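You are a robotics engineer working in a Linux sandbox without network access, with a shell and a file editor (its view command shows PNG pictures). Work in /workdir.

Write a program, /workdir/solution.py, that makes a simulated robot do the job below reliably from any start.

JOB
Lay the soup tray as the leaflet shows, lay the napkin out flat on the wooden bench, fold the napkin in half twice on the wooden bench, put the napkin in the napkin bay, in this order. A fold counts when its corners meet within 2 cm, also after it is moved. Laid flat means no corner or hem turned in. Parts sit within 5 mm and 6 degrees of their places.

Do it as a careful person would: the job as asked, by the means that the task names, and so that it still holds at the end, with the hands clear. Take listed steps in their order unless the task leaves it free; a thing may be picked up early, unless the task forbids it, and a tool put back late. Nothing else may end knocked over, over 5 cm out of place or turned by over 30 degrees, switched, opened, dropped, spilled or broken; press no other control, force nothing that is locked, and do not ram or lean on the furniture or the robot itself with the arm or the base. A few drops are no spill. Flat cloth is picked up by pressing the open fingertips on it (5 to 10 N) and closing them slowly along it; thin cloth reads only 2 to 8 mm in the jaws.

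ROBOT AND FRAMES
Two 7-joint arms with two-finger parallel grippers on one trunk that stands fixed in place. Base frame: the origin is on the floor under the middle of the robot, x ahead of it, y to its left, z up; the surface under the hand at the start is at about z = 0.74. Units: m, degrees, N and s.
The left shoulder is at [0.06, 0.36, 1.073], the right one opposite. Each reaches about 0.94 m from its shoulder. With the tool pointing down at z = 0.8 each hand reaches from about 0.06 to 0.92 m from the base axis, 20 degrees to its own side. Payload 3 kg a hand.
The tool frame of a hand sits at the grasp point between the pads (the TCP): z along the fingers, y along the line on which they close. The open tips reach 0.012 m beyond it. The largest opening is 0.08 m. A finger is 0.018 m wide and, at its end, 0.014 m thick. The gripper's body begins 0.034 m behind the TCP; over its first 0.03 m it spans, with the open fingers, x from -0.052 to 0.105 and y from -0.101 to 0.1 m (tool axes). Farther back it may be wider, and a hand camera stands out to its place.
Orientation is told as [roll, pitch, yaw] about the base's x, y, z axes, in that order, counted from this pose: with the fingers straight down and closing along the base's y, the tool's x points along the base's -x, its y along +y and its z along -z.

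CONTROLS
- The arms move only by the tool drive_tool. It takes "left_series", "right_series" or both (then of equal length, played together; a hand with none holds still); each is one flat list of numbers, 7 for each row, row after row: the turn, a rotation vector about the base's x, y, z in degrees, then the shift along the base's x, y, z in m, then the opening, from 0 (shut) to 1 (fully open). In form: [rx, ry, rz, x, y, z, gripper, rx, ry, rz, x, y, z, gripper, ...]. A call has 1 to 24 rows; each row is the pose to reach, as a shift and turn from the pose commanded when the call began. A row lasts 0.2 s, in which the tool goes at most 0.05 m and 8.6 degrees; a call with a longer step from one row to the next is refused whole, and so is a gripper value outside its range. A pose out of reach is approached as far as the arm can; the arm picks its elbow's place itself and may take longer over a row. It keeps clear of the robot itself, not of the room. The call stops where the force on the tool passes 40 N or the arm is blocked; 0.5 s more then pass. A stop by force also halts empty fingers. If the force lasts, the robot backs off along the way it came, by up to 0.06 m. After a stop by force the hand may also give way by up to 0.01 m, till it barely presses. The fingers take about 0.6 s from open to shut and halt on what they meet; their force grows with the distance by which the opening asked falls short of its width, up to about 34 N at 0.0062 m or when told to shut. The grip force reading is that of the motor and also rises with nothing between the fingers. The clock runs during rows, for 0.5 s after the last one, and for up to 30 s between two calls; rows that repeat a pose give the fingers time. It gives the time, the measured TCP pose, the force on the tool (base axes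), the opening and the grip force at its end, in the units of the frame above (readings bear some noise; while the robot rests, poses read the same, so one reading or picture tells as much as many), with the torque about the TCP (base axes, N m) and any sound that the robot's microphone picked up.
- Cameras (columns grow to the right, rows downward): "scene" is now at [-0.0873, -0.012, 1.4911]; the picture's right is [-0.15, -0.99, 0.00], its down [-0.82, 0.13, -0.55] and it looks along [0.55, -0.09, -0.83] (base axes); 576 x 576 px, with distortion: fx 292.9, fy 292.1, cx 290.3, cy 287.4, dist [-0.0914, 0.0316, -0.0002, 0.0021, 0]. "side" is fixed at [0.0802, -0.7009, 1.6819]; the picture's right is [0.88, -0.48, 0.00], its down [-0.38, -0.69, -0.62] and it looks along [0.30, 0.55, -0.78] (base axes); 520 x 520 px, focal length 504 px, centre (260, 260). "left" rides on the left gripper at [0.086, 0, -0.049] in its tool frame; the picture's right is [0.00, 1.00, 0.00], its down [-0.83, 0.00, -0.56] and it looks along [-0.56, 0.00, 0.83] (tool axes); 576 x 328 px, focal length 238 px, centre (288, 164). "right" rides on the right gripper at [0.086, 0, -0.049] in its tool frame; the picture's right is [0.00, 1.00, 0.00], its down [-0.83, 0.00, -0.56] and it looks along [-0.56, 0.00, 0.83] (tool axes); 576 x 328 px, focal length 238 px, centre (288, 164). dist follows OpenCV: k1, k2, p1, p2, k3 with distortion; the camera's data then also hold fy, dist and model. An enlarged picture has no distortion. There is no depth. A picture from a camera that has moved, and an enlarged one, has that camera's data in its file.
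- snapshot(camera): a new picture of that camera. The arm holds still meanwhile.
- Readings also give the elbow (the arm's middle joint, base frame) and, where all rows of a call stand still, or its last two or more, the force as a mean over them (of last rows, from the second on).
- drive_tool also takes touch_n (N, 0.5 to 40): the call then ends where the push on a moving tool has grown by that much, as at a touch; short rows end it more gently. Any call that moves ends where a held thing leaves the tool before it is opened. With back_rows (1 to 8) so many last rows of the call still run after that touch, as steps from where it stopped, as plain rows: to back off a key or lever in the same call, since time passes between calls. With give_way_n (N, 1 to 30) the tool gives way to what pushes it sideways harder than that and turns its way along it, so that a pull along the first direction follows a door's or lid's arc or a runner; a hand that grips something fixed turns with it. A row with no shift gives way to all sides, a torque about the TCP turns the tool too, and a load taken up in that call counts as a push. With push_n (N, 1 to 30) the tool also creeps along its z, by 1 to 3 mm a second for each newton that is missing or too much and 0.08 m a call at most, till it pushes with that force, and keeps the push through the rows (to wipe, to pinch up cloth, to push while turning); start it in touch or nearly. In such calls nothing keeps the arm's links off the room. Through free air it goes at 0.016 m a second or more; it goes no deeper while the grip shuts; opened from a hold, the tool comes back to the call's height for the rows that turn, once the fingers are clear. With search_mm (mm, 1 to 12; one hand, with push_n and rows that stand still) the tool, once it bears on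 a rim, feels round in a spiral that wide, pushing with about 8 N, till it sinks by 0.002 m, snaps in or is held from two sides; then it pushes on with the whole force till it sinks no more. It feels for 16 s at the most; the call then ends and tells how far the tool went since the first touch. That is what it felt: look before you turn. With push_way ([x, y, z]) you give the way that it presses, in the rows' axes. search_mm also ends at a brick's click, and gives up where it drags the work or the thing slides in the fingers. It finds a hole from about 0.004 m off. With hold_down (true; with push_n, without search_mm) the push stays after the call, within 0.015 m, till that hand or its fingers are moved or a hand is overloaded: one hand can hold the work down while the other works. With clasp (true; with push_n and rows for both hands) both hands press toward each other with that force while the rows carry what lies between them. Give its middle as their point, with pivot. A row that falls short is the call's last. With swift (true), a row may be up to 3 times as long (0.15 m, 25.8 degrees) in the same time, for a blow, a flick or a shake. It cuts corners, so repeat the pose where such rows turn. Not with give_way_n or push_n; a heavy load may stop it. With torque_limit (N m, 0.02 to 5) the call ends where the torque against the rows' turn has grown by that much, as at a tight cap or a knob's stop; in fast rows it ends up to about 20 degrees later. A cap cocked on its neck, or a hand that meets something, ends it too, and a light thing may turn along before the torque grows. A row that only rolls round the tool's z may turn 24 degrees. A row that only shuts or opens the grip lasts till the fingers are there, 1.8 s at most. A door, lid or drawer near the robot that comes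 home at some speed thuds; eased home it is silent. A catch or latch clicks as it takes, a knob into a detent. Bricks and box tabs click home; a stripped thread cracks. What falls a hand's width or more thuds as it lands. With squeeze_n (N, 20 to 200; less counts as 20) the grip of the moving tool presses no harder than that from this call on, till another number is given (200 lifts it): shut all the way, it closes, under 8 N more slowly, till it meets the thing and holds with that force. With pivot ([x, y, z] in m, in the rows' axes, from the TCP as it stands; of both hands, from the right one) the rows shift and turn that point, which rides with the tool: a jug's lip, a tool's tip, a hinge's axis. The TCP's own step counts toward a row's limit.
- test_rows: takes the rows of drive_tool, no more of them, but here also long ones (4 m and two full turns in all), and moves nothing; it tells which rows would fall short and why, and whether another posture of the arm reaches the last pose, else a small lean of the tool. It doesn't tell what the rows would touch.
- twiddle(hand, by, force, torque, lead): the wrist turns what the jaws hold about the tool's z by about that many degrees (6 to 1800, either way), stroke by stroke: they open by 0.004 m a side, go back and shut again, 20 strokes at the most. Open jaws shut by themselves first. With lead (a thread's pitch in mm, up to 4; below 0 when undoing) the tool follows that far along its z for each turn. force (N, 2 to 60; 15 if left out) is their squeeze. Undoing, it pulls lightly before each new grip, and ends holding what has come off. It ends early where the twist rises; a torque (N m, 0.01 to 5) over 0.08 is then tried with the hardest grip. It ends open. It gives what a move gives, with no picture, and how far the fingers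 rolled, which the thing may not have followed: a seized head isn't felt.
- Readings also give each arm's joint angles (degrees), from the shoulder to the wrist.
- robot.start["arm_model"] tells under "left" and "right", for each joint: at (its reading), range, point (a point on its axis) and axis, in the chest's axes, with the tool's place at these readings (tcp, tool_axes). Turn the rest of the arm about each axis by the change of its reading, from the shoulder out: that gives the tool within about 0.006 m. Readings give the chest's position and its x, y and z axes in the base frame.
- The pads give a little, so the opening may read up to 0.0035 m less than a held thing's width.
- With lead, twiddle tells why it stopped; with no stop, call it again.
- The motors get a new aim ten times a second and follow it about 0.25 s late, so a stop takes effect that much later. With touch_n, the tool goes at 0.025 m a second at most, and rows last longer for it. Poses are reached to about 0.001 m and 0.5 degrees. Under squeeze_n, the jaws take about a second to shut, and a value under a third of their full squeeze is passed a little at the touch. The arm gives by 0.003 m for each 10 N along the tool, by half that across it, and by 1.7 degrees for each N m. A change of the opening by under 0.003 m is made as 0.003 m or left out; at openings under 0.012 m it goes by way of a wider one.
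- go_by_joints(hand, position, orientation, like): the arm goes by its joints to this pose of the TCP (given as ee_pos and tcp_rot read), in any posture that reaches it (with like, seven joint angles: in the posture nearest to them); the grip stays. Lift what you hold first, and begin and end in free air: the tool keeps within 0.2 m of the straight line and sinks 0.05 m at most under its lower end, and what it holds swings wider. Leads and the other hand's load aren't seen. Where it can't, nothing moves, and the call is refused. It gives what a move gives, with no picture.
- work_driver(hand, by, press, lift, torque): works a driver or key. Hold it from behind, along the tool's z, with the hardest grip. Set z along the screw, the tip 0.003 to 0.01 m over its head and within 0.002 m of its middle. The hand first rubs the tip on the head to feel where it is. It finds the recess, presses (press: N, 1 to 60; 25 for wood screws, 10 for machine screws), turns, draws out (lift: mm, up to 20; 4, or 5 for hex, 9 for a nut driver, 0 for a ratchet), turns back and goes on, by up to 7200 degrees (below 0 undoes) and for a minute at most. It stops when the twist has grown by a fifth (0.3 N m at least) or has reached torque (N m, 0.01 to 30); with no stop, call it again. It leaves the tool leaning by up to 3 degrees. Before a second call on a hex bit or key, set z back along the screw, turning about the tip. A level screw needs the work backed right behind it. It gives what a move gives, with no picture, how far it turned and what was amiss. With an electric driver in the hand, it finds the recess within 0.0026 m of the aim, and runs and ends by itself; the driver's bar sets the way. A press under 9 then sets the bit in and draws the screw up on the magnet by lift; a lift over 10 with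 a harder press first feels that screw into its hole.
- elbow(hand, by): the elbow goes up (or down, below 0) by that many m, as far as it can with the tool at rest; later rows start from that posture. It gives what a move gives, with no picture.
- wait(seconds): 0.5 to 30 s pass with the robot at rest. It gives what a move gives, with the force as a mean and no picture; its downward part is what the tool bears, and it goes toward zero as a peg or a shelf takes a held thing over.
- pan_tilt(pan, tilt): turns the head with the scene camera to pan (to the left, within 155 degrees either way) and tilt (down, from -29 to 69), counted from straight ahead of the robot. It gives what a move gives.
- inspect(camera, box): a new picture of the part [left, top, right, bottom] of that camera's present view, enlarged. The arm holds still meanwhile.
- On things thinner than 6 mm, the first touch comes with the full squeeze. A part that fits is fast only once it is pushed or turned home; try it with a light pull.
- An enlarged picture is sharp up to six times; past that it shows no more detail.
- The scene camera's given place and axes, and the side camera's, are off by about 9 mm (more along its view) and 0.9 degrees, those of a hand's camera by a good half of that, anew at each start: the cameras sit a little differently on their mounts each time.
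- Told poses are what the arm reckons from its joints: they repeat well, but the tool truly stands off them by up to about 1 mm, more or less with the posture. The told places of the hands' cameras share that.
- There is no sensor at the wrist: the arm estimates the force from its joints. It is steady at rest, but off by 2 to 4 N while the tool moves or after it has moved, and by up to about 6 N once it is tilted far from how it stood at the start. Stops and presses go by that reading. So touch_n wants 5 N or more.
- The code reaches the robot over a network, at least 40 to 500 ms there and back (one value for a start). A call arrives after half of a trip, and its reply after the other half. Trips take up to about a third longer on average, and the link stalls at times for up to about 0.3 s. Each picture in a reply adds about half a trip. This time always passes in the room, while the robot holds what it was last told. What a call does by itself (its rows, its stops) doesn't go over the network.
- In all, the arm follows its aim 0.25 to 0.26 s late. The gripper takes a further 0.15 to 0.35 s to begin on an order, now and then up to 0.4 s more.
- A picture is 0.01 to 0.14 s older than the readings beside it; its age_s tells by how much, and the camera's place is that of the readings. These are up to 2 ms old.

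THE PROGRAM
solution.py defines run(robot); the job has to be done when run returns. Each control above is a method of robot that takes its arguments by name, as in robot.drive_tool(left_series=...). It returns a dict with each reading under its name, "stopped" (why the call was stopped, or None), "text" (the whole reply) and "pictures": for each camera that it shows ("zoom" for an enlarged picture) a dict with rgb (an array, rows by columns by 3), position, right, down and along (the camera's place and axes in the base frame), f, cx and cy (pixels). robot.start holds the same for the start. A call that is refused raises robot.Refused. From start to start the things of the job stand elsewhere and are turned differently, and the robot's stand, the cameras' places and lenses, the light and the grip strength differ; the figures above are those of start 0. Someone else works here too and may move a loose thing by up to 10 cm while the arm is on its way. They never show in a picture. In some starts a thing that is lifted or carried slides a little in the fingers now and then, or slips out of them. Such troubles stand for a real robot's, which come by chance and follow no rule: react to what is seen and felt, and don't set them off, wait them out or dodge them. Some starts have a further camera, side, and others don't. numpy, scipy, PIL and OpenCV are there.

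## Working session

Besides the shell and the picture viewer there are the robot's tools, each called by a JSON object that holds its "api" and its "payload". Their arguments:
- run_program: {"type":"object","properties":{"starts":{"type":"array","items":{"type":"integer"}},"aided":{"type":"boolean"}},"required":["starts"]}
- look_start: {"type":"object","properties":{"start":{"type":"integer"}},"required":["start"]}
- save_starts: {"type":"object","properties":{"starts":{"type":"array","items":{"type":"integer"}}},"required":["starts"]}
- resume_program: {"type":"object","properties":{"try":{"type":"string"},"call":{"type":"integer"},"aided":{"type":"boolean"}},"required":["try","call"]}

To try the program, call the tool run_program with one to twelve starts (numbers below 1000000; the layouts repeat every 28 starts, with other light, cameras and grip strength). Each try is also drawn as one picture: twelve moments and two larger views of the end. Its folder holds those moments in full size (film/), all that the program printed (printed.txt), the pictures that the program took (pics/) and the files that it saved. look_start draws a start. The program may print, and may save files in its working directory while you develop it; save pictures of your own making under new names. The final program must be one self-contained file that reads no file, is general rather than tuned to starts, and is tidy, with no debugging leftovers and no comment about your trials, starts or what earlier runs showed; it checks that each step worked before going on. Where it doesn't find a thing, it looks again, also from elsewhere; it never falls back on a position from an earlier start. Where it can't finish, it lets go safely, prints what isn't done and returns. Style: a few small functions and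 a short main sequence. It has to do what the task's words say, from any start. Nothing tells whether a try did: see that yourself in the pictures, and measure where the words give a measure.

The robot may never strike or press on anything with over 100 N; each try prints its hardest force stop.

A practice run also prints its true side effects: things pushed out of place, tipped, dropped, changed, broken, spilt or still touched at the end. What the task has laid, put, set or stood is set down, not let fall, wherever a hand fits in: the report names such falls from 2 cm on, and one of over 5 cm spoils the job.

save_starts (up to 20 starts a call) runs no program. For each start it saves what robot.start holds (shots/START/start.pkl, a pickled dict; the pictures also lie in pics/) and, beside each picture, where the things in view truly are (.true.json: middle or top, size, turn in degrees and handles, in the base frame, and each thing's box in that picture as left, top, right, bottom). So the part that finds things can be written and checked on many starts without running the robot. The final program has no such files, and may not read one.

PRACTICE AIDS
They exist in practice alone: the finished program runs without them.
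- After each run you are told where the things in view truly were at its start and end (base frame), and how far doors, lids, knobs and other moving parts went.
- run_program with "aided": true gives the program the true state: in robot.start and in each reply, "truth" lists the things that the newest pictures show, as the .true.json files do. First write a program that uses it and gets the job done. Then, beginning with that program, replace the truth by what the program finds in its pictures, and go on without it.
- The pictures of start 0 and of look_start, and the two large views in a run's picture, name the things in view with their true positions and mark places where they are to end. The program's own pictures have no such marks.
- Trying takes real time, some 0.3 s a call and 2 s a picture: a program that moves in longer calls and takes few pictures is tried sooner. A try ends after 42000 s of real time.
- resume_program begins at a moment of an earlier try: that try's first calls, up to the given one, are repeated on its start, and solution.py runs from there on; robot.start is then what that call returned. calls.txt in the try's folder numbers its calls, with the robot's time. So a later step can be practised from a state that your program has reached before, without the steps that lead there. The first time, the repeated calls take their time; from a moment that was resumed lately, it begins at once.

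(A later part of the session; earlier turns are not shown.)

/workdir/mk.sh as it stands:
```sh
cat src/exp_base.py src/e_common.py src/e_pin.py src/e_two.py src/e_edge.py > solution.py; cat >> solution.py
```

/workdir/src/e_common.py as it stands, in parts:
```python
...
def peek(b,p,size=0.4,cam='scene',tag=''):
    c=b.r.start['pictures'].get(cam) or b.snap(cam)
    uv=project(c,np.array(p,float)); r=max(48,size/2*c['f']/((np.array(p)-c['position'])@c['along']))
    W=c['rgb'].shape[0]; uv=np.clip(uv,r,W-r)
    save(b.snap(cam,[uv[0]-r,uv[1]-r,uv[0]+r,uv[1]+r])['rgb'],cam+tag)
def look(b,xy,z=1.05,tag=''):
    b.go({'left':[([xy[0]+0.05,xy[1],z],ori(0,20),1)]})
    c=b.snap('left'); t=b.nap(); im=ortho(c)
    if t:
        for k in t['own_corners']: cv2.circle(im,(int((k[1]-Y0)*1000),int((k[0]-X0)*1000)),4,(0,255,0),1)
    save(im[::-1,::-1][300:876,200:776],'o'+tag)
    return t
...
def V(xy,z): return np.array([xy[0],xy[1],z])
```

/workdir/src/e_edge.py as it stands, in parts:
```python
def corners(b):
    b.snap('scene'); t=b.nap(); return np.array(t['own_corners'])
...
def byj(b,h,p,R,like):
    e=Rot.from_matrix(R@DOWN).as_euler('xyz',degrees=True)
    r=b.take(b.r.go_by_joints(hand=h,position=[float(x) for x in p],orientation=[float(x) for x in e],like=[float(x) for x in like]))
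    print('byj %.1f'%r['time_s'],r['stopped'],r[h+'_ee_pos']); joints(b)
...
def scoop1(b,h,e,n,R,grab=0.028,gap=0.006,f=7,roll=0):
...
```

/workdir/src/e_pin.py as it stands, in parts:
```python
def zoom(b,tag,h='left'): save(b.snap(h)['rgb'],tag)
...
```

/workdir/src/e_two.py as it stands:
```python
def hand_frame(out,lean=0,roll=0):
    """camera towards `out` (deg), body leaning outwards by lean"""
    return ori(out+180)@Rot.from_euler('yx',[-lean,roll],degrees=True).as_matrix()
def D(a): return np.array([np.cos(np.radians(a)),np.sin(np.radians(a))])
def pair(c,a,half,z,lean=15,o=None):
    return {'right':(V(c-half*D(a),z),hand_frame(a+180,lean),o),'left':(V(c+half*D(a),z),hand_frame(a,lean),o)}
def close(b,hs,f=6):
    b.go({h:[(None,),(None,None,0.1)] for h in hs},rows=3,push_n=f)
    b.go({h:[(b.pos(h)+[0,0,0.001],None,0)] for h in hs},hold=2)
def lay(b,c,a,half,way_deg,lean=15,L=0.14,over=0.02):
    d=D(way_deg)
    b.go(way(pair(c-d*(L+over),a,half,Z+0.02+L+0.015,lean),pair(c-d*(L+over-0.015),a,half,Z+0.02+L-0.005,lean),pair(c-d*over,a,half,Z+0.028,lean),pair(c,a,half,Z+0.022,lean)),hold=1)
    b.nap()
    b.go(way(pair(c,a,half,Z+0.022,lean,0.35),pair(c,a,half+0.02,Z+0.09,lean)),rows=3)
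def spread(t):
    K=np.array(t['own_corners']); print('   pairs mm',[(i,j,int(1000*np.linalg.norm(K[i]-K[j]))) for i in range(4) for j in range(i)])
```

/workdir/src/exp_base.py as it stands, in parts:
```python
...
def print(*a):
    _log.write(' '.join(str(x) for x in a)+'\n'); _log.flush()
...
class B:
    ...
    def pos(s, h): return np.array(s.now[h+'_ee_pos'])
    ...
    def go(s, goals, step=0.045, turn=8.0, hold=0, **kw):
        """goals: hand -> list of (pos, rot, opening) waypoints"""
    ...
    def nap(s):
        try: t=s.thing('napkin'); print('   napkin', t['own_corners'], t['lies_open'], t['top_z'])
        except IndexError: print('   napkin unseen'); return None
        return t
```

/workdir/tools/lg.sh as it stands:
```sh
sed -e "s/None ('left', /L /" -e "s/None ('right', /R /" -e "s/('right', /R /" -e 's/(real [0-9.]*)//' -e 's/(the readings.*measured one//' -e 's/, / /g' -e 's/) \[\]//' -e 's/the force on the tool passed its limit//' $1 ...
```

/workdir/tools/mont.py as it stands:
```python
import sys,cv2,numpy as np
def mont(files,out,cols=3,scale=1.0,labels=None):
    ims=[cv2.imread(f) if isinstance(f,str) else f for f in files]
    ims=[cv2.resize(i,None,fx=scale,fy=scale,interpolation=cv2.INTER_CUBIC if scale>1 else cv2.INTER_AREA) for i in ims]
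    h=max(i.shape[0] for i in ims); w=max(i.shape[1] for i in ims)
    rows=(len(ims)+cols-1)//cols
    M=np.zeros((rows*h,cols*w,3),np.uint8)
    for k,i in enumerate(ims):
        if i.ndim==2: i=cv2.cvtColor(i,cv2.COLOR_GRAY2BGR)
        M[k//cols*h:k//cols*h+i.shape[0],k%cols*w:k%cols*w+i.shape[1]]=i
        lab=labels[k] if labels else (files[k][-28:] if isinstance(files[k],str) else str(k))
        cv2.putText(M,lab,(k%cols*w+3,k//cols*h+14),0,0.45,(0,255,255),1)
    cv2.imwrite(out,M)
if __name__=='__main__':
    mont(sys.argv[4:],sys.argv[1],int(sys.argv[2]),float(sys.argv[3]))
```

```bash
cd /workdir; d=$(ls -d runs/* | tail -1); echo $d; bash tools/lg.sh $d/log.txt 200 | grep -v ' J '; tail -1 $d/calls.txt; python tools/mont.py view/m.png 3 0.7 $d/v*.png
```

```text
runs/029_start6
   napkin [[0.281 0.268 0.741] [0.291 0.275 0.741] [0.582 0.334 0.745] [0.577 0.331 0.741]] 0.5 0.76
byj 123.0 None [0.4242 0.3431 0.8996]
byj 126.0 None [0.4729 0.1079 0.9008]
go 128.3  R [0.4628 0.1583 0.7632] [0.3 -14.9 101.7] [-2.0 -1.2 -1.6] 0.0761 0.1) ('left' [0.434 0.2933 0.7649] [0.0 -14.8 -78.6] [0.4 0.4 -1.4] 0.0779 0.2
go 134.2  L [0.4347 0.29 0.7559] [0.0 -14.8 -78.5] [-0.7 -0.1 4.4] 0.0077 0.3) R [0.4627 0.1609 0.754] [0.0 -14.7 101.8] [-2.0 -2.1 5.0] 0.0075 0.3
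go 135.3  L [0.4347 0.2899 0.7559] [0.0 -14.7 -78.5] [-1.7 0.6 2.8] 0.0037 19.1) R [0.4616 0.1609 0.7542] [0.1 -14.6 101.8] [-4.8 -4.3 4.6] 0.0022 16.9
   napkin [[0.316 0.286 0.741] [0.332 0.293 0.741] [0.549 0.331 0.744] [0.547 0.329 0.741]] 0.4 0.774
go 139.5  R [0.4627 0.1623 0.9184] [0.2 -15.1 101.7] [-0.4 -2.3 0.0] 0.0022 16.8) ('left' [0.4356 0.2901 0.9184] [0.1 -14.9 -78.4] [-1.6 0.9 -0.5] 0.0037 20.1
   napkin [[0.436 0.305 0.781] [0.416 0.311 0.804] [0.444 0.301 0.782] [0.437 0.292 0.782]] 0.07 0.937
go 141.8  R [0.5691 0.1836 0.7621] [-0.3 -14.9 101.8] [-1.2 -0.6 -0.4] 0.0022 17.3) ('left' [0.5432 0.3118 0.7625] [-0.1 -15.2 -77.9] [-1.4 -0.1 1.2] 0.0042 20.2
   napkin [[0.421 0.304 0.741] [0.437 0.316 0.741] [0.432 0.299 0.741] [0.427 0.289 0.741]] 0.24 0.781
go 144.3  R [0.5743 0.1644 0.8296] [0.2 -15.1 101.7] [-1.8 -2.5 -1.6] 0.0284 0.0) ('left' [0.5391 0.3321 0.8302] [0.0 -14.8 -78.4] [-1.1 0.0 -1.1] 0.0277 0.1
go 147.7  R [0.3501 -0.0989 0.9996] [-0.1 0.0 60.1] [-1.1 -1.2 -1.6] 0.0284 0.1) ('left' [0.5386 0.3823 0.9794] [0.0 -14.8 -78.4] [-2.3 0.0 -0.7] 0.0277 0.1
go 150.6  L [0.5306 0.2706 1.05] [0.0 19.7 0.0] [1.0 1.7 -1.6] 0.0796 0.1
   napkin [[0.42 0.304 0.741] [0.435 0.316 0.741] [0.432 0.299 0.741] [0.427 0.289 0.741]] 0.28 0.76
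   pairs mm [(1 0 19) (2 0 13) (2 1 17) (3 0 16) (3 1 28) (3 2 11)]
66 150.7 s snapshot
```

View /workdir/view/m.png

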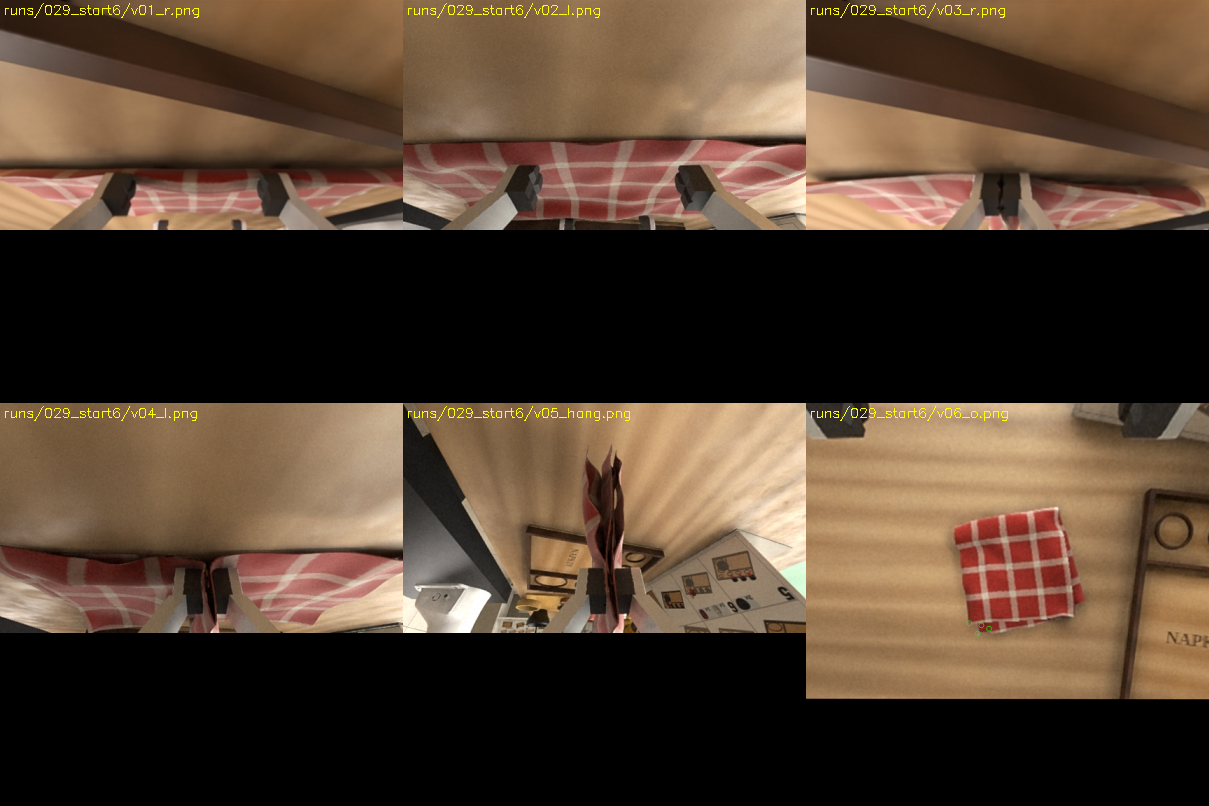

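```bash
cd /workdir; bash mk.sh <<'E'
def run(robot):
    b=B(robot); K=corners(b)[:,:2]
    u=D(12); a=102; v=D(a); n=-u
    k=K.mean(0); e=k+0.152*u-0.068*v; g=0.036
    byj(b,'left',V(e,0.9),hand_frame(a),[-10,10,-15,140,0,40,-80])
    p=scoop1(b,'left',e,n,hand_frame(a),g,gap=0.012,roll=0); zoom(b,'l')
    b.go({'left':[(V(p+0.06*n,0.84),),(V(p+0.1*n,0.93),)]},hold=2); b.nap(); zoom(b,'hang'); peek(b,V(p+0.1*n,0.85),0.35)
    q=p+0.05*v
    b.go({'left':[(V(q+0.14*n,0.90),),(V(q+0.02*n,Z+0.03),),(V(q,Z+0.022),)]},hold=1); b.nap()
    b.go({'left':[(V(q+0.012*u,Z+0.026),None,0.5),(V(q+0.02*u,Z+0.09),)]},rows=3)
    spread(look(b,(0.48,0.27)))
E
```

```text
(no output)
```

{"api": "resume_program", "payload": {"try": "029_start6", "call": 65, "aided": true}}

```text
start 6: the program ran to its end; ended at 171 s after 14 calls; force stops 0; side effects: none; picture: runs/030_start6/film.png
truly, at the start (base frame, m): soup tray middle [0.454, -0.077, 0.751], turned -97.0 degrees; straw bowl stand middle [0.269, -0.413, 0.762], turned -96.0 degrees; clay soup bowl middle [0.304, -0.546, 0.781], turned -171.0 degrees; soup bowl lid middle [0.432, -0.456, 0.771], turned -88.0 degrees; sauce dish middle [0.563, -0.413, 0.767], turned -88.0 degrees; sauce dish middle [0.541, -0.547, 0.767], turned -50.0 degrees; sauce dish middle [0.429, -0.552, 0.767], turned -81.0 degrees; cork coaster middle [0.42, -0.352, 0.757], turned -88.0 degrees; red clay tumbler middle [0.504, -0.349, 0.786], turned -88.0 degrees; salt shaker middle [0.664, -0.412, 0.769], turned 148.0 degrees; napkin middle [0.834, 0.411, 0.758], its own corners [[0.805, 0.379, 0.741], [0.777, 0.456, 0.78], [0.783, 0.482, 0.741], [0.909, 0.354, 0.741]], 26% lying open; wooden bench top [0.63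, -0.1, 0.74], turned -90.0 degrees; napkin bay top [0.414, -0.01, 0.746], turned -97.0 degrees; tray leaflet middle [0.785, -0.052, 0.873], turned -101.0 degrees; table ware board middle [0.429, -0.438, 0.745], turned -88.0 degrees
truly, at the end (base frame, m): soup tray middle [0.454, -0.077, 0.751], turned -97.0 degrees; straw bowl stand middle [0.269, -0.413, 0.762], turned -96.0 degrees; clay soup bowl middle [0.304, -0.546, 0.781], turned -171.0 degrees; soup bowl lid middle [0.432, -0.456, 0.771], turned -88.0 degrees; sauce dish middle [0.563, -0.413, 0.767], turned -88.0 degrees; sauce dish middle [0.541, -0.547, 0.767], turned -50.0 degrees; sauce dish middle [0.429, -0.552, 0.767], turned -81.0 degrees; cork coaster middle [0.42, -0.352, 0.757], turned -88.0 degrees; red clay tumbler middle [0.504, -0.349, 0.786], turned -88.0 degrees; salt shaker middle [0.664, -0.412, 0.769], turned 148.0 degrees; napkin middle [0.49, 0.266, 0.754], its own corners [[0.445, 0.285, 0.741], [0.422, 0.357, 0.741], [0.464, 0.33, 0.741], [0.433, 0.242, 0.741]], 28% lying open; wooden bench top [0.63, -0.1, 0.74], turned -90.0 degrees; napkin bay top [0.414, -0.01, 0.746], turned -97.0 degrees; table ware board middle [0.429, -0.438, 0.745], turned -88.0 degrees
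```

```bash
cd /workdir; d=$(ls -d runs/* | tail -1); echo $d; bash tools/lg.sh $d/log.txt 200 | grep -v ' J '; tail -1 $d/calls.txt; python tools/mont.py view/m.png 4 0.6 $d/v*.png
```

```text
runs/030_start6
   napkin [[0.42 0.304 0.741] [0.435 0.316 0.741] [0.432 0.299 0.741] [0.427 0.289 0.741]] 0.28 0.76
byj 155.2 None [0.5913 0.2667 0.8998]
go 156.8  L [0.5798 0.2652 0.7633] [0.1 -0.4 -78.1] [-0.2 0.5 -1.4] 0.0475 0.2
go 159.8  L [0.5618 0.2606 0.7551] [0.5 -0.5 -78.1] [2.8 1.4 8.2] 0.0081 0.0
go 161.0  L [0.5611 0.2606 0.7554] [0.2 -0.4 -78.1] [2.7 0.5 5.8] 0.002 13.5
   napkin [[0.425 0.306 0.741] [0.438 0.318 0.741] [0.434 0.3 0.741] [0.43 0.291 0.741]] 0.26 0.763
go 163.3  L [0.4619 0.2399 0.9271] [0.0 -0.3 -78.1] [-0.5 -0.2 -1.5] 0.002 13.2
   napkin [[0.444 0.285 0.741] [0.434 0.299 0.789] [0.468 0.305 0.758] [0.433 0.242 0.741]] 0.12 0.929
go 165.8  L [0.5507 0.31 0.7619] [0.0 -0.3 -78.1] [-0.8 -0.4 -1.0] 0.002 13.2
   napkin [[0.445 0.285 0.741] [0.418 0.354 0.741] [0.464 0.33 0.741] [0.433 0.242 0.741]] 0.27 0.793
go 167.6  L [0.5698 0.3133 0.8297] [0.0 -0.3 -78.1] [0.2 0.3 -1.7] 0.0396 0.1
go 170.4  L [0.5306 0.2695 1.0508] [0.3 19.9 0.0] [-0.2 0.5 -1.3] 0.0794 0.0
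   napkin [[0.445 0.285 0.741] [0.422 0.357 0.741] [0.464 0.33 0.741] [0.433 0.242 0.741]] 0.28 0.793
   pairs mm [(1 0 75) (2 0 48) (2 1 49) (3 0 44) (3 1 115) (3 2 93)]
79 170.5 s snapshot
```

View /workdir/view/m.png

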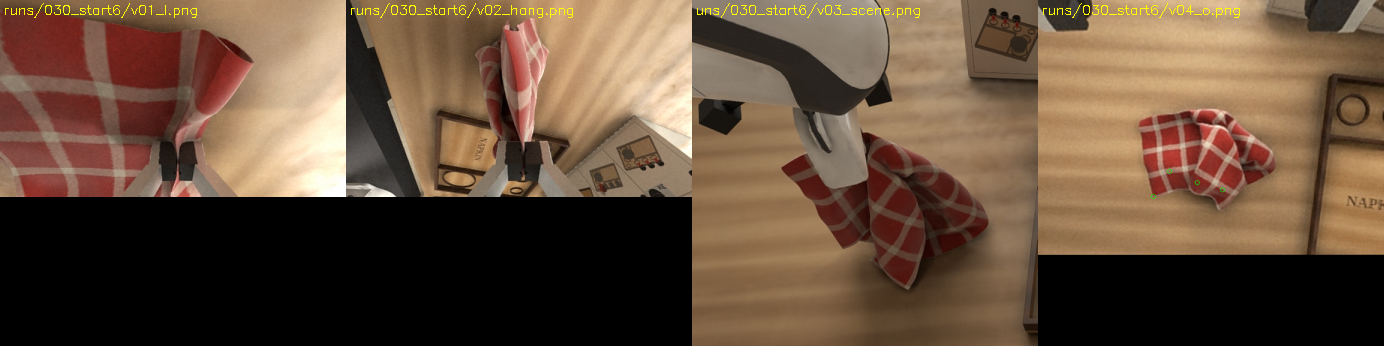

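```bash
cd /workdir; cat >> src/e_edge.py <<'E'
def scoop3(b,h,e,n,R,grab=0.05,gap=0.012,f=7,H=0.0034,rmax=6):
    w=grab+gap; f1=e+n*grab; ax=np.array([n[1],-n[0],0])
    def st(w):
        ph=min(np.arcsin(H/(w+0.014)),np.radians(rmax))
        return f1-n*(w/2+0.012*np.sin(ph)), Rot.from_rotvec(ph*ax).as_matrix()@R, (w/2+0.014)*np.sin(ph)
    p,Q,z0=st(w)
    b.go({h:[(V(p,Z+0.06),Q,w/0.08),(V(p,Z+0.026),)]},hold=1)
    b.go({h:[(None,)]},rows=2,push_n=f)
    zoom(b,'pressed',h)
    P=b.pos(h); ws=[]
    for x in np.linspace(w,0.012,9)[1:]:
        q,Q,z=st(x); ws.append((P+np.r_[q-p,z-z0],Q,x/0.08))
    b.go({h:ws},push_n=f)
    b.go({h:[(b.pos(h)+[0,0,0.001],None,0)]},hold=2)
    b.nap()
    return b.pos(h)[:2]
E
bash mk.sh <<'E'
def run(robot):
    b=B(robot); K=corners(b)[:,:2]
    u=D(12); a=102; v=D(a); n=-u
    k=K.mean(0); e=k+0.152*u-0.068*v; g=0.052
    byj(b,'left',V(e,0.9),hand_frame(a),[-10,10,-15,140,0,40,-80])
    p=scoop3(b,'left',e,n,hand_frame(a),g); zoom(b,'l')
    b.go({'left':[(V(p+0.05*n,0.83),hand_frame(a)),(V(p+0.08*n,0.90),)]},hold=2); b.nap(); zoom(b,'hang'); peek(b,V(p+0.08*n,0.85),0.35)
    q=p+0.05*v
    b.go({'left':[(V(q+0.12*n,0.88),),(V(q+0.02*n,Z+0.03),),(V(q,Z+0.022),)]},hold=1); b.nap()
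    b.go({'left':[(V(q+0.012*u,Z+0.026),None,0.5),(V(q+0.02*u,Z+0.09),)]},rows=3)
    spread(look(b,(0.48,0.27)))
E
```

```text
(no output)
```

{"api": "resume_program", "payload": {"try": "029_start6", "call": 65, "aided": true}}

```text
start 6: the program ran to its end; ended at 171 s after 16 calls; force stops 0; side effects: none; picture: runs/031_start6/film.png
truly, at the start (base frame, m): soup tray middle [0.454, -0.077, 0.751], turned -97.0 degrees; straw bowl stand middle [0.269, -0.413, 0.762], turned -96.0 degrees; clay soup bowl middle [0.304, -0.546, 0.781], turned -171.0 degrees; soup bowl lid middle [0.432, -0.456, 0.771], turned -88.0 degrees; sauce dish middle [0.563, -0.413, 0.767], turned -88.0 degrees; sauce dish middle [0.541, -0.547, 0.767], turned -50.0 degrees; sauce dish middle [0.429, -0.552, 0.767], turned -81.0 degrees; cork coaster middle [0.42, -0.352, 0.757], turned -88.0 degrees; red clay tumbler middle [0.504, -0.349, 0.786], turned -88.0 degrees; salt shaker middle [0.664, -0.412, 0.769], turned 148.0 degrees; napkin middle [0.834, 0.411, 0.758], its own corners [[0.805, 0.379, 0.741], [0.777, 0.456, 0.78], [0.783, 0.482, 0.741], [0.909, 0.354, 0.741]], 26% lying open; wooden bench top [0.63, -0.1, 0.74], turned -90.0 degrees; napkin bay top [0.414, -0.01, 0.746], turned -97.0 degrees; tray leaflet middle [0.785, -0.052, 0.873], turned -101.0 degrees; table ware board middle [0.429, -0.438, 0.745], turned -88.0 degrees
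truly, at the end (base frame, m): soup tray middle [0.454, -0.077, 0.751], turned -97.0 degrees; straw bowl stand middle [0.269, -0.413, 0.762], turned -96.0 degrees; clay soup bowl middle [0.304, -0.546, 0.781], turned -171.0 degrees; soup bowl lid middle [0.432, -0.456, 0.771], turned -88.0 degrees; sauce dish middle [0.563, -0.413, 0.767], turned -88.0 degrees; sauce dish middle [0.541, -0.547, 0.767], turned -50.0 degrees; sauce dish middle [0.429, -0.552, 0.767], turned -81.0 degrees; cork coaster middle [0.42, -0.352, 0.757], turned -88.0 degrees; red clay tumbler middle [0.504, -0.349, 0.786], turned -88.0 degrees; salt shaker middle [0.664, -0.412, 0.769], turned 148.0 degrees; napkin middle [0.5, 0.297, 0.746], its own corners [[0.421, 0.354, 0.741], [0.418, 0.355, 0.741], [0.412, 0.333, 0.741], [0.407, 0.323, 0.741]], 24% lying open; wooden bench top [0.63, -0.1, 0.74], turned -90.0 degrees; napkin bay top [0.414, -0.01, 0.746], turned -97.0 degrees; table ware board middle [0.429, -0.438, 0.745], turned -88.0 degrees
```

```bash
cd /workdir; d=$(ls -d runs/* | tail -1); echo $d; bash tools/lg.sh $d/log.txt 200 | grep -v ' J '; tail -1 $d/calls.txt; python tools/mont.py view/m.png 3 0.7 $d/v*.png
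```

```text
runs/031_start6
   napkin [[0.42 0.304 0.741] [0.435 0.316 0.741] [0.432 0.299 0.741] [0.427 0.289 0.741]] 0.28 0.76
byj 155.2 None [0.5916 0.2668 0.9]
go 156.7  L [0.5718 0.2635 0.7659] [-2.4 0.2 -78.0] [0.0 0.3 -1.3] 0.0636 0.2
go 157.7  L [0.5717 0.2633 0.7593] [-2.4 0.2 -78.0] [0.6 -0.2 1.0] 0.0636 0.0
go 160.2  L [0.5487 0.2578 0.7555] [-5.9 0.0 -77.8] [3.8 0.9 5.0] 0.0095 4.0
go 162.0  L [0.5474 0.258 0.7559] [-6.0 0.1 -77.8] [-0.6 -0.1 6.8] 0.0026 22.8
   napkin [[0.413 0.3 0.741] [0.431 0.312 0.741] [0.422 0.297 0.741] [0.417 0.287 0.741]] 0.25 0.771
go 164.0  L [0.4675 0.2412 0.897] [0.0 -0.1 -78.2] [0.5 -0.5 -2.2] 0.0026 23.1
   napkin [[0.449 0.303 0.759] [0.425 0.294 0.775] [0.439 0.304 0.741] [0.432 0.295 0.741]] 0.08 0.902
go 166.6  L [0.5373 0.307 0.7618] [0.0 -0.1 -78.2] [-1.7 0.6 0.0] 0.0026 23.2
   napkin [[0.424 0.356 0.741] [0.423 0.357 0.741] [0.411 0.333 0.741] [0.406 0.322 0.741]] 0.22 0.775
go 168.3  L [0.5563 0.3108 0.8308] [0.0 -0.1 -78.2] [0.0 0.2 -0.9] 0.0405 0.0
go 171.1  L [0.5307 0.2701 1.05] [0.0 19.8 -0.1] [-0.3 0.8 -2.3] 0.0801 0.2
   napkin [[0.421 0.354 0.741] [0.418 0.355 0.741] [0.412 0.333 0.741] [0.407 0.323 0.741]] 0.24 0.773
   pairs mm [(1 0 3) (2 0 22) (2 1 22) (3 0 34) (3 1 33) (3 2 11)]
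81 171.2 s snapshot
```

View /workdir/view/m.png

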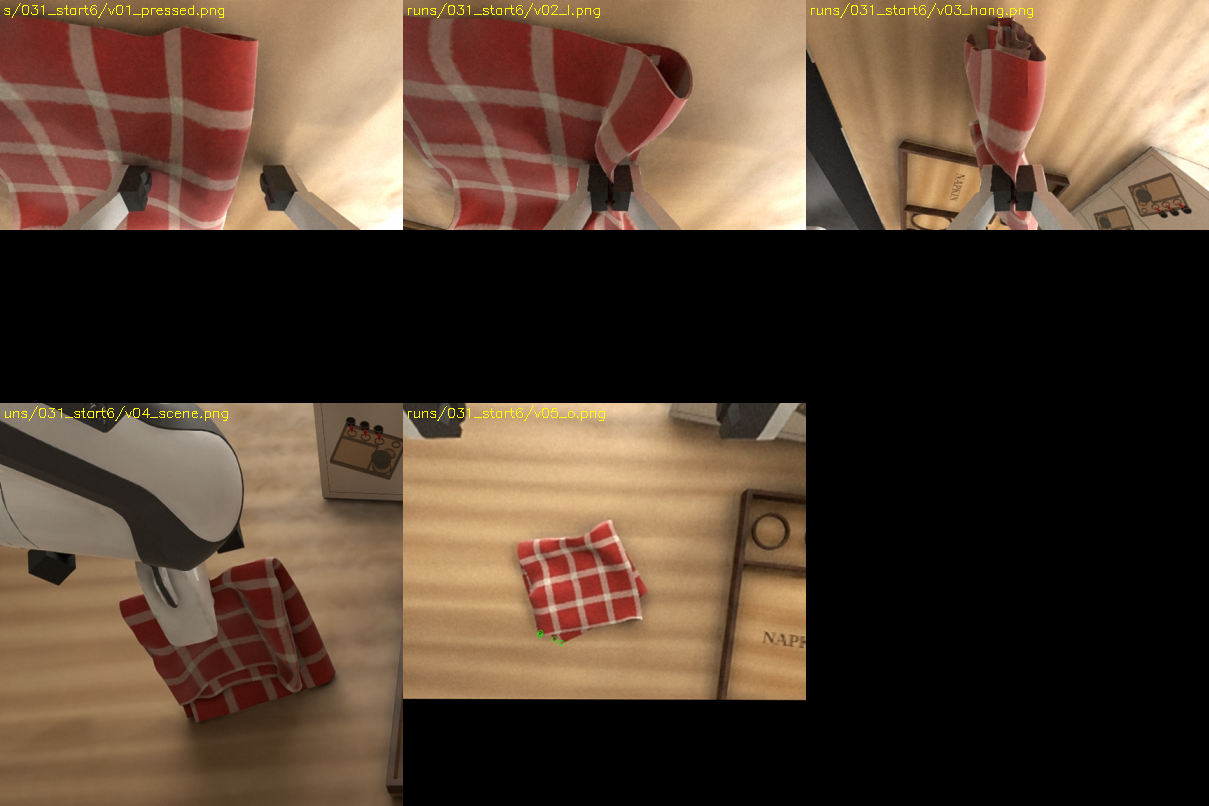

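```bash
cd /workdir; sed -i 's/b.go({h:\[(None,)\]},rows=2,push_n=f)/b.go({h:[(None,)]},rows=7,push_n=f)/' src/e_edge.py
bash mk.sh <<'E'
def run(robot):
    b=B(robot); K=corners(b)[:,:2]
    u=D(12); a=102; v=D(a); n=-u
    k=K.mean(0); e=k+0.152*u-0.068*v; g=0.052
    byj(b,'left',V(e,0.9),hand_frame(a),[-10,10,-15,140,0,40,-80])
    p=scoop3(b,'left',e,n,hand_frame(a),g,f=12,H=0.004,rmax=8); zoom(b,'l')
    b.go({'left':[(V(p+0.05*n,0.83),hand_frame(a)),(V(p+0.08*n,0.93),)]},hold=2); b.nap(); zoom(b,'hang'); peek(b,V(p+0.08*n,0.85),0.35)
E
```

```text
(no output)
```

{"api": "resume_program", "payload": {"try": "029_start6", "call": 65, "aided": true}}

```text
start 6: the program ran to its end; ended at 166 s after 12 calls; force stops 0; side effects: napkin is still touched; picture: runs/032_start6/film.png
truly, at the start (base frame, m): soup tray middle [0.454, -0.077, 0.751], turned -97.0 degrees; straw bowl stand middle [0.269, -0.413, 0.762], turned -96.0 degrees; clay soup bowl middle [0.304, -0.546, 0.781], turned -171.0 degrees; soup bowl lid middle [0.432, -0.456, 0.771], turned -88.0 degrees; sauce dish middle [0.563, -0.413, 0.767], turned -88.0 degrees; sauce dish middle [0.541, -0.547, 0.767], turned -50.0 degrees; sauce dish middle [0.429, -0.552, 0.767], turned -81.0 degrees; cork coaster middle [0.42, -0.352, 0.757], turned -88.0 degrees; red clay tumbler middle [0.504, -0.349, 0.786], turned -88.0 degrees; salt shaker middle [0.664, -0.412, 0.769], turned 148.0 degrees; napkin middle [0.834, 0.411, 0.758], its own corners [[0.805, 0.379, 0.741], [0.777, 0.456, 0.78], [0.783, 0.482, 0.741], [0.909, 0.354, 0.741]], 26% lying open; wooden bench top [0.63, -0.1, 0.74], turned -90.0 degrees; napkin bay top [0.414, -0.01, 0.746], turned -97.0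 degrees; tray leaflet middle [0.785, -0.052, 0.873], turned -101.0 degrees; table ware board middle [0.429, -0.438, 0.745], turned -88.0 degrees
truly, at the end (base frame, m): soup tray middle [0.454, -0.077, 0.751], turned -97.0 degrees; straw bowl stand middle [0.269, -0.413, 0.762], turned -96.0 degrees; clay soup bowl middle [0.304, -0.546, 0.781], turned -171.0 degrees; soup bowl lid middle [0.432, -0.456, 0.771], turned -88.0 degrees; sauce dish middle [0.563, -0.413, 0.767], turned -88.0 degrees; sauce dish middle [0.541, -0.547, 0.767], turned -50.0 degrees; sauce dish middle [0.429, -0.552, 0.767], turned -81.0 degrees; cork coaster middle [0.42, -0.352, 0.757], turned -88.0 degrees; red clay tumbler middle [0.504, -0.349, 0.786], turned -88.0 degrees; salt shaker middle [0.664, -0.412, 0.769], turned 148.0 degrees; napkin middle [0.474, 0.234, 0.832], its own corners [[0.439, 0.273, 0.741], [0.452, 0.304, 0.806], [0.464, 0.303, 0.773], [0.465, 0.179, 0.741]], 13% lying open; wooden bench top [0.63, -0.1, 0.74], turned -90.0 degrees; napkin bay top [0.414, -0.01, 0.746], turned -97.0 degrees; table ware board middle [0.429, -0.438, 0.745], turned -88.0 degrees; tray leaflet middle [0.785, -0.052, 0.873], turned -101.0 degrees
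```

```bash
cd /workdir; d=$(ls -d runs/* | tail -1); echo $d; bash tools/lg.sh $d/log.txt 200 | grep -v ' J '; tail -1 $d/calls.txt; python tools/mont.py view/m.png 4 0.6 $d/v*.png
```

```text
runs/032_start6
   napkin [[0.42 0.304 0.741] [0.435 0.316 0.741] [0.432 0.299 0.741] [0.427 0.289 0.741]] 0.28 0.76
byj 155.2 None [0.5913 0.2667 0.8998]
go 156.8  L [0.5724 0.2635 0.7657] [-2.9 -0.2 -78.2] [-0.7 0.8 -0.5] 0.0636 0.2
go 158.7  L [0.5724 0.2636 0.7538] [-2.0 -0.1 -78.0] [-3.5 1.0 12.1] 0.0629 0.1
go 161.8  stopped in row 8 (left hand): the held thing left the tool; the commanded pose is now the measured one ('left' [0.5531 0.2591 0.7548] [-7.6 0.1 -78.0] [1.4 0.4 0.9] 0.0095 0.4
go 163.5  L [0.5529 0.2593 0.7562] [-7.5 0.0 -78.0] [-0.4 0.1 -1.0] 0.002 22.8
   napkin [[0.406 0.298 0.741] [0.439 0.319 0.741] [0.416 0.293 0.741] [0.411 0.283 0.741]] 0.26 0.773
go 165.6  L [0.4744 0.2428 0.9294] [-0.2 -0.2 -77.9] [-0.4 1.0 -1.5] 0.002 22.6
   napkin [[0.439 0.273 0.741] [0.463 0.305 0.805] [0.468 0.305 0.774] [0.465 0.179 0.741]] 0.13 0.945
77 165.9 s inspect
```

View /workdir/view/m.png

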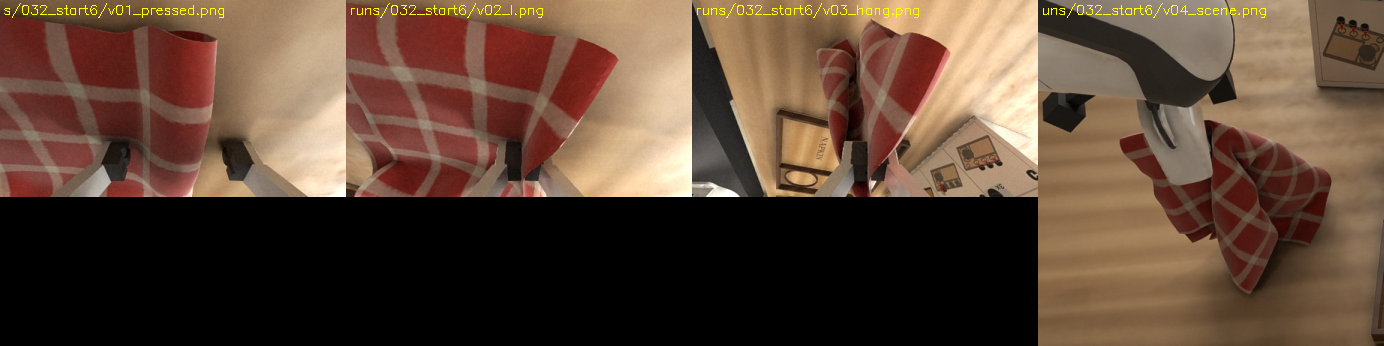

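```bash
cd /workdir; python - <<'E'
s=open('src/e_edge.py').read()
s=s.replace("    zoom(b,'pressed',h)\n","    print('   torque',np.array(b.now[h+'_ft_torque'])@ax)\n")
s=s.replace("    b.go({h:ws},push_n=f)\n","    for i in (0,2,4,6):\n        b.go({h:[(b.pos(h)+ws[j][0]-(ws[i-1][0] if i else P),)+ws[j][1:] for j in (i,i+1)]},push_n=f); print('   torque',np.array(b.now[h+'_ft_torque'])@ax); zoom(b,'c',h); b.nap()\n")
s=s.replace("(V(p,Z+0.026),)]},hold=1)\n","(V(p,Z+0.026),)]},hold=1); print('   torque',np.array(b.now[h+'_ft_torque'])@ax)\n")
open('src/e_edge.py','w').write(s)
E
bash mk.sh <<'E'
def run(robot):
    b=B(robot); K=corners(b)[:,:2]
    u=D(12); a=102; v=D(a); n=-u
    k=K.mean(0); e=k+0.152*u-0.018*v; g=0.056
    byj(b,'left',V(e,0.9),hand_frame(a),[-10,10,-15,140,0,40,-80])
    p=scoop3(b,'left',e,n,hand_frame(a),g,f=15,H=0.002,rmax=4); zoom(b,'l')
    b.go({'left':[(V(p+0.01*n,0.79),hand_frame(a))]},hold=2); b.nap(); zoom(b,'hang'); peek(b,V(p,0.78),0.25)
E
```

```text
(no output)
```

{"api": "resume_program", "payload": {"try": "029_start6", "call": 65, "aided": true}}

```text
start 6: the program ran to its end; ended at 168 s after 18 calls; force stops 0; side effects: napkin is still touched; picture: runs/033_start6/film.png
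truly, at the start (base frame, m): soup tray middle [0.454, -0.077, 0.751], turned -97.0 degrees; straw bowl stand middle [0.269, -0.413, 0.762], turned -96.0 degrees; clay soup bowl middle [0.304, -0.546, 0.781], turned -171.0 degrees; soup bowl lid middle [0.432, -0.456, 0.771], turned -88.0 degrees; sauce dish middle [0.563, -0.413, 0.767], turned -88.0 degrees; sauce dish middle [0.541, -0.547, 0.767], turned -50.0 degrees; sauce dish middle [0.429, -0.552, 0.767], turned -81.0 degrees; cork coaster middle [0.42, -0.352, 0.757], turned -88.0 degrees; red clay tumbler middle [0.504, -0.349, 0.786], turned -88.0 degrees; salt shaker middle [0.664, -0.412, 0.769], turned 148.0 degrees; napkin middle [0.834, 0.411, 0.758], its own corners [[0.805, 0.379, 0.741], [0.777, 0.456, 0.78], [0.783, 0.482, 0.741], [0.909, 0.354, 0.741]], 26% lying open; wooden bench top [0.63, -0.1, 0.74], turned -90.0 degrees; napkin bay top [0.414, -0.01, 0.746], turned -97.0 degrees; tray leaflet middle [0.785, -0.052, 0.873], turned -101.0 degrees; table ware board middle [0.429, -0.438, 0.745], turned -88.0 degrees
truly, at the end (base frame, m): soup tray middle [0.454, -0.077, 0.751], turned -97.0 degrees; straw bowl stand middle [0.269, -0.413, 0.762], turned -96.0 degrees; clay soup bowl middle [0.304, -0.546, 0.781], turned -171.0 degrees; soup bowl lid middle [0.432, -0.456, 0.771], turned -88.0 degrees; sauce dish middle [0.563, -0.413, 0.767], turned -88.0 degrees; sauce dish middle [0.541, -0.547, 0.767], turned -50.0 degrees; sauce dish middle [0.429, -0.552, 0.767], turned -81.0 degrees; cork coaster middle [0.42, -0.352, 0.757], turned -88.0 degrees; red clay tumbler middle [0.504, -0.349, 0.786], turned -88.0 degrees; salt shaker middle [0.664, -0.412, 0.769], turned 148.0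 degrees; napkin middle [0.507, 0.249, 0.756], its own corners [[0.421, 0.305, 0.741], [0.436, 0.318, 0.741], [0.429, 0.297, 0.741], [0.426, 0.288, 0.741]], 23% lying open; wooden bench top [0.63, -0.1, 0.74], turned -90.0 degrees; napkin bay top [0.414, -0.01, 0.746], turned -97.0 degrees; table ware board middle [0.429, -0.438, 0.745], turned -88.0 degrees; tray leaflet middle [0.785, -0.052, 0.873], turned -101.0 degrees
```

```bash
cd /workdir; d=$(ls -d runs/* | tail -1); echo $d; bash tools/lg.sh $d/log.txt 200 | grep -v ' J '; tail -1 $d/calls.txt; python tools/mont.py view/m.png 3 0.8 $d/v0[1-6]*.png
```

```text
runs/033_start6
   napkin [[0.42 0.304 0.741] [0.435 0.316 0.741] [0.432 0.299 0.741] [0.427 0.289 0.741]] 0.28 0.76
byj 155.2 None [0.5809 0.3157 0.9003]
go 156.8  L [0.5597 0.3118 0.7654] [-1.5 0.2 -77.9] [-0.5 0.4 -0.6] 0.0675 0.2
   torque -0.12422917134613938
go 158.8  L [0.5601 0.3116 0.7538] [-1.8 0.2 -78.0] [-1.2 1.1 14.8] 0.068 0.7
   torque 0.35213313626417003
go 159.7  L [0.5551 0.3103 0.754] [-1.7 -0.1 -78.1] [3.6 -0.2 12.9] 0.0535 0.0
   torque 0.27203900260481584
   napkin [[0.423 0.306 0.741] [0.438 0.318 0.741] [0.434 0.3 0.741] [0.429 0.291 0.741]] 0.28 0.76
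go 161.5  L [0.5488 0.3087 0.7543] [-1.9 0.0 -78.0] [3.9 0.9 14.3] 0.0392 0.1
   torque 0.3049275559096353
   napkin [[0.424 0.306 0.741] [0.439 0.318 0.741] [0.435 0.301 0.741] [0.43 0.291 0.741]] 0.27 0.767
go 163.2  L [0.5416 0.3071 0.7543] [-2.7 0.0 -78.2] [1.9 1.1 14.0] 0.0257 0.1
   torque 0.17838247634779048
   napkin [[0.423 0.305 0.741] [0.438 0.317 0.741] [0.434 0.299 0.741] [0.43 0.29 0.741]] 0.26 0.77
go 164.8  L [0.5343 0.3056 0.7546] [-3.9 0.2 -77.8] [0.7 -0.4 16.0] 0.0114 4.2
   torque 0.21065692111906004
   napkin [[0.423 0.304 0.741] [0.438 0.316 0.741] [0.433 0.299 0.741] [0.429 0.289 0.741]] 0.25 0.772
go 166.1  L [0.5346 0.3056 0.7548] [-3.6 0.2 -78.0] [2.1 0.3 13.5] 0.0044 22.6
   napkin [[0.425 0.306 0.741] [0.441 0.318 0.741] [0.434 0.299 0.741] [0.43 0.29 0.741]] 0.24 0.772
go 167.4  L [0.5224 0.3038 0.7832] [-0.5 -0.3 -78.0] [-1.4 0.4 -1.8] 0.0044 23.2
   napkin [[0.421 0.305 0.741] [0.437 0.318 0.741] [0.429 0.297 0.741] [0.426 0.288 0.741]] 0.23 0.801
83 167.7 s inspect
```

View /workdir/view/m.png

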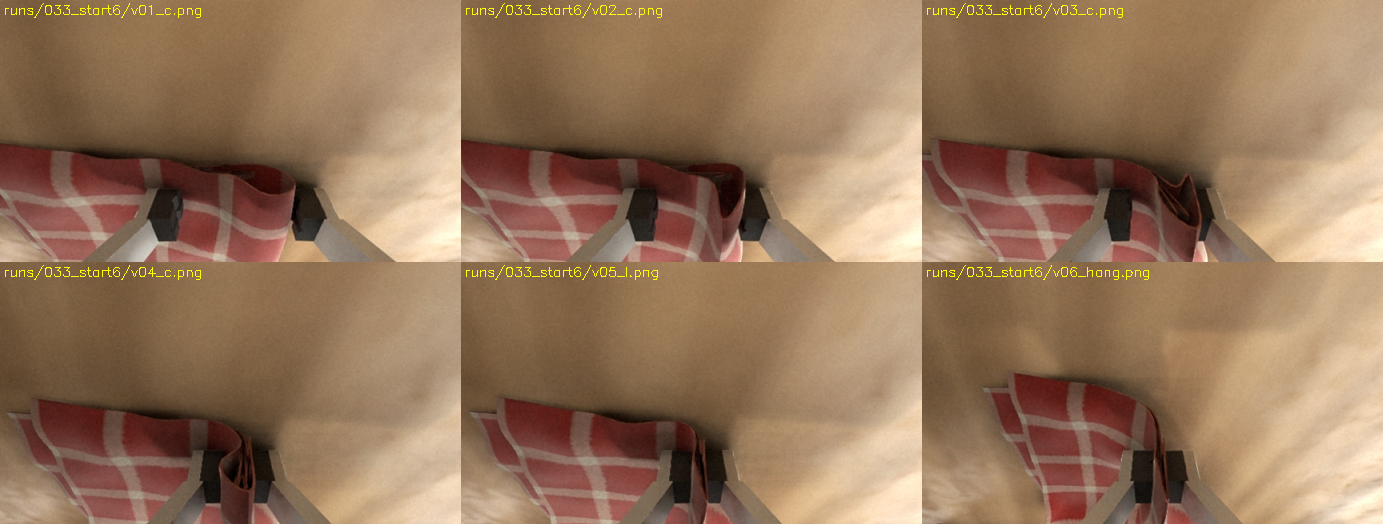

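```bash
cd /workdir; python - <<'E'
s=open('src/e_edge.py').read()
s=s.replace("    for i in (0,2,4,6):\n        b.go({h:[(b.pos(h)+ws[j][0]-(ws[i-1][0] if i else P),)+ws[j][1:] for j in (i,i+1)]},push_n=f); print('   torque',np.array(b.now[h+'_ft_torque'])@ax); zoom(b,'c',h); b.nap()\n","    b.go({h:ws},push_n=f,rows=2)\n")
s+='''
def carry(b,off,hold):
    K=corners(b)[:,:2]
    u=D(12); a=102; v=D(a); n=-u
    k=K.mean(0); e=k+0.152*u-off*v; g=0.056
    byj(b,'left',V(e,0.9),hand_frame(a),[-10,10,-15,140,0,40,-80])
    p=scoop3(b,'left',e,n,hand_frame(a),g,f=15,H=0.002,rmax=4); zoom(b,'l')
    b.go({'left':[(V(p+0.05*n,0.82),hand_frame(a)),(V(p+0.08*n,0.90),)]},hold=hold,step=0.03); b.nap(); zoom(b,'hang'); peek(b,V(p+0.08*n,0.85),0.3)
    q=p+0.05*v
    b.go({'left':[(V(q+0.13*n,0.89),),(V(q+0.02*n,Z+0.03),),(V(q,Z+0.022),)]},hold=1,step=0.03); b.nap()
    b.go({'left':[(V(q+0.012*u,Z+0.026),None,0.5),(V(q+0.02*u,Z+0.09),)]},rows=3)
    spread(look(b,(0.48,0.27)))
'''
open('src/e_edge.py','w').write(s)
E
bash mk.sh <<'E'
def run(robot):
    carry(B(robot),0.07,3)
E
```

```text
(no output)
```

{"api": "resume_program", "payload": {"try": "029_start6", "call": 65, "aided": true}}

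```text
start 6: the program ran to its end; ended at 175 s after 15 calls; force stops 0; side effects: none; picture: runs/034_start6/film.png
truly, at the start (base frame, m): soup tray middle [0.454, -0.077, 0.751], turned -97.0 degrees; straw bowl stand middle [0.269, -0.413, 0.762], turned -96.0 degrees; clay soup bowl middle [0.304, -0.546, 0.781], turned -171.0 degrees; soup bowl lid middle [0.432, -0.456, 0.771], turned -88.0 degrees; sauce dish middle [0.563, -0.413, 0.767], turned -88.0 degrees; sauce dish middle [0.541, -0.547, 0.767], turned -50.0 degrees; sauce dish middle [0.429, -0.552, 0.767], turned -81.0 degrees; cork coaster middle [0.42, -0.352, 0.757], turned -88.0 degrees; red clay tumbler middle [0.504, -0.349, 0.786], turned -88.0 degrees; salt shaker middle [0.664, -0.412, 0.769], turned 148.0 degrees; napkin middle [0.834, 0.411, 0.758], its own corners [[0.805, 0.379, 0.741], [0.777, 0.456, 0.78], [0.783, 0.482, 0.741], [0.909, 0.354, 0.741]], 26% lying open; wooden bench top [0.63, -0.1, 0.74], turned -90.0 degrees; napkin bay top [0.414, -0.01, 0.746], turned -97.0 degrees; tray leaflet middle [0.785, -0.052, 0.873], turned -101.0 degrees; table ware board middle [0.429, -0.438, 0.745], turned -88.0 degrees
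truly, at the end (base frame, m): soup tray middle [0.454, -0.077, 0.751], turned -97.0 degrees; straw bowl stand middle [0.269, -0.413, 0.762], turned -96.0 degrees; clay soup bowl middle [0.304, -0.546, 0.781], turned -171.0 degrees; soup bowl lid middle [0.432, -0.456, 0.771], turned -88.0 degrees; sauce dish middle [0.563, -0.413, 0.767], turned -88.0 degrees; sauce dish middle [0.541, -0.547, 0.767], turned -50.0 degrees; sauce dish middle [0.429, -0.552, 0.767], turned -81.0 degrees; cork coaster middle [0.42, -0.352, 0.757], turned -88.0 degrees; red clay tumbler middle [0.504, -0.349, 0.786], turned -88.0 degrees; salt shaker middle [0.664, -0.412, 0.769], turned 148.0 degrees; napkin middle [0.497, 0.293, 0.749], its own corners [[0.409, 0.35, 0.741], [0.423, 0.361, 0.741], [0.471, 0.331, 0.74], [0.415, 0.327, 0.741]], 25% lying open; wooden bench top [0.63, -0.1, 0.74], turned -90.0 degrees; napkin bay top [0.414, -0.01, 0.746], turned -97.0 degrees; table ware board middle [0.429, -0.438, 0.745], turned -88.0 degrees
```

```bash
cd /workdir; bash mk.sh <<'E'
def run(robot):
    carry(B(robot),0.045,3)
E
```

```text
(no output)
```

{"api": "resume_program", "payload": {"try": "029_start6", "call": 65, "aided": true}}

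```text
start 6: the program ran to its end; ended at 174 s after 15 calls; force stops 0; side effects: none; picture: runs/035_start6/film.png
truly, at the start (base frame, m): soup tray middle [0.454, -0.077, 0.751], turned -97.0 degrees; straw bowl stand middle [0.269, -0.413, 0.762], turned -96.0 degrees; clay soup bowl middle [0.304, -0.546, 0.781], turned -171.0 degrees; soup bowl lid middle [0.432, -0.456, 0.771], turned -88.0 degrees; sauce dish middle [0.563, -0.413, 0.767], turned -88.0 degrees; sauce dish middle [0.541, -0.547, 0.767], turned -50.0 degrees; sauce dish middle [0.429, -0.552, 0.767], turned -81.0 degrees; cork coaster middle [0.42, -0.352, 0.757], turned -88.0 degrees; red clay tumbler middle [0.504, -0.349, 0.786], turned -88.0 degrees; salt shaker middle [0.664, -0.412, 0.769], turned 148.0 degrees; napkin middle [0.834, 0.411, 0.758], its own corners [[0.805, 0.379, 0.741], [0.777, 0.456, 0.78], [0.783, 0.482, 0.741], [0.909, 0.354, 0.741]], 26% lying open; wooden bench top [0.63, -0.1, 0.74], turned -90.0 degrees; napkin bay top [0.414, -0.01, 0.746], turned -97.0 degrees; tray leaflet middle [0.785, -0.052, 0.873], turned -101.0 degrees; table ware board middle [0.429, -0.438, 0.745], turned -88.0 degrees
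truly, at the end (base frame, m): soup tray middle [0.454, -0.077, 0.751], turned -97.0 degrees; straw bowl stand middle [0.269, -0.413, 0.762], turned -96.0 degrees; clay soup bowl middle [0.304, -0.546, 0.781], turned -171.0 degrees; soup bowl lid middle [0.432, -0.456, 0.771], turned -88.0 degrees; sauce dish middle [0.563, -0.413, 0.767], turned -88.0 degrees; sauce dish middle [0.541, -0.547, 0.767], turned -50.0 degrees; sauce dish middle [0.429, -0.552, 0.767], turned -81.0 degrees; cork coaster middle [0.42, -0.352, 0.757], turned -88.0 degrees; red clay tumbler middle [0.504, -0.349, 0.786], turned -88.0 degrees; salt shaker middle [0.664, -0.412, 0.769], turned 148.0 degrees; napkin middle [0.501, 0.297, 0.747], its own corners [[0.418, 0.357, 0.743], [0.434, 0.366, 0.741], [0.419, 0.354, 0.741], [0.421, 0.348, 0.742]], 24% lying open; wooden bench top [0.63, -0.1, 0.74], turned -90.0 degrees; napkin bay top [0.414, -0.01, 0.746], turned -97.0 degrees; table ware board middle [0.429, -0.438, 0.745], turned -88.0 degrees
```

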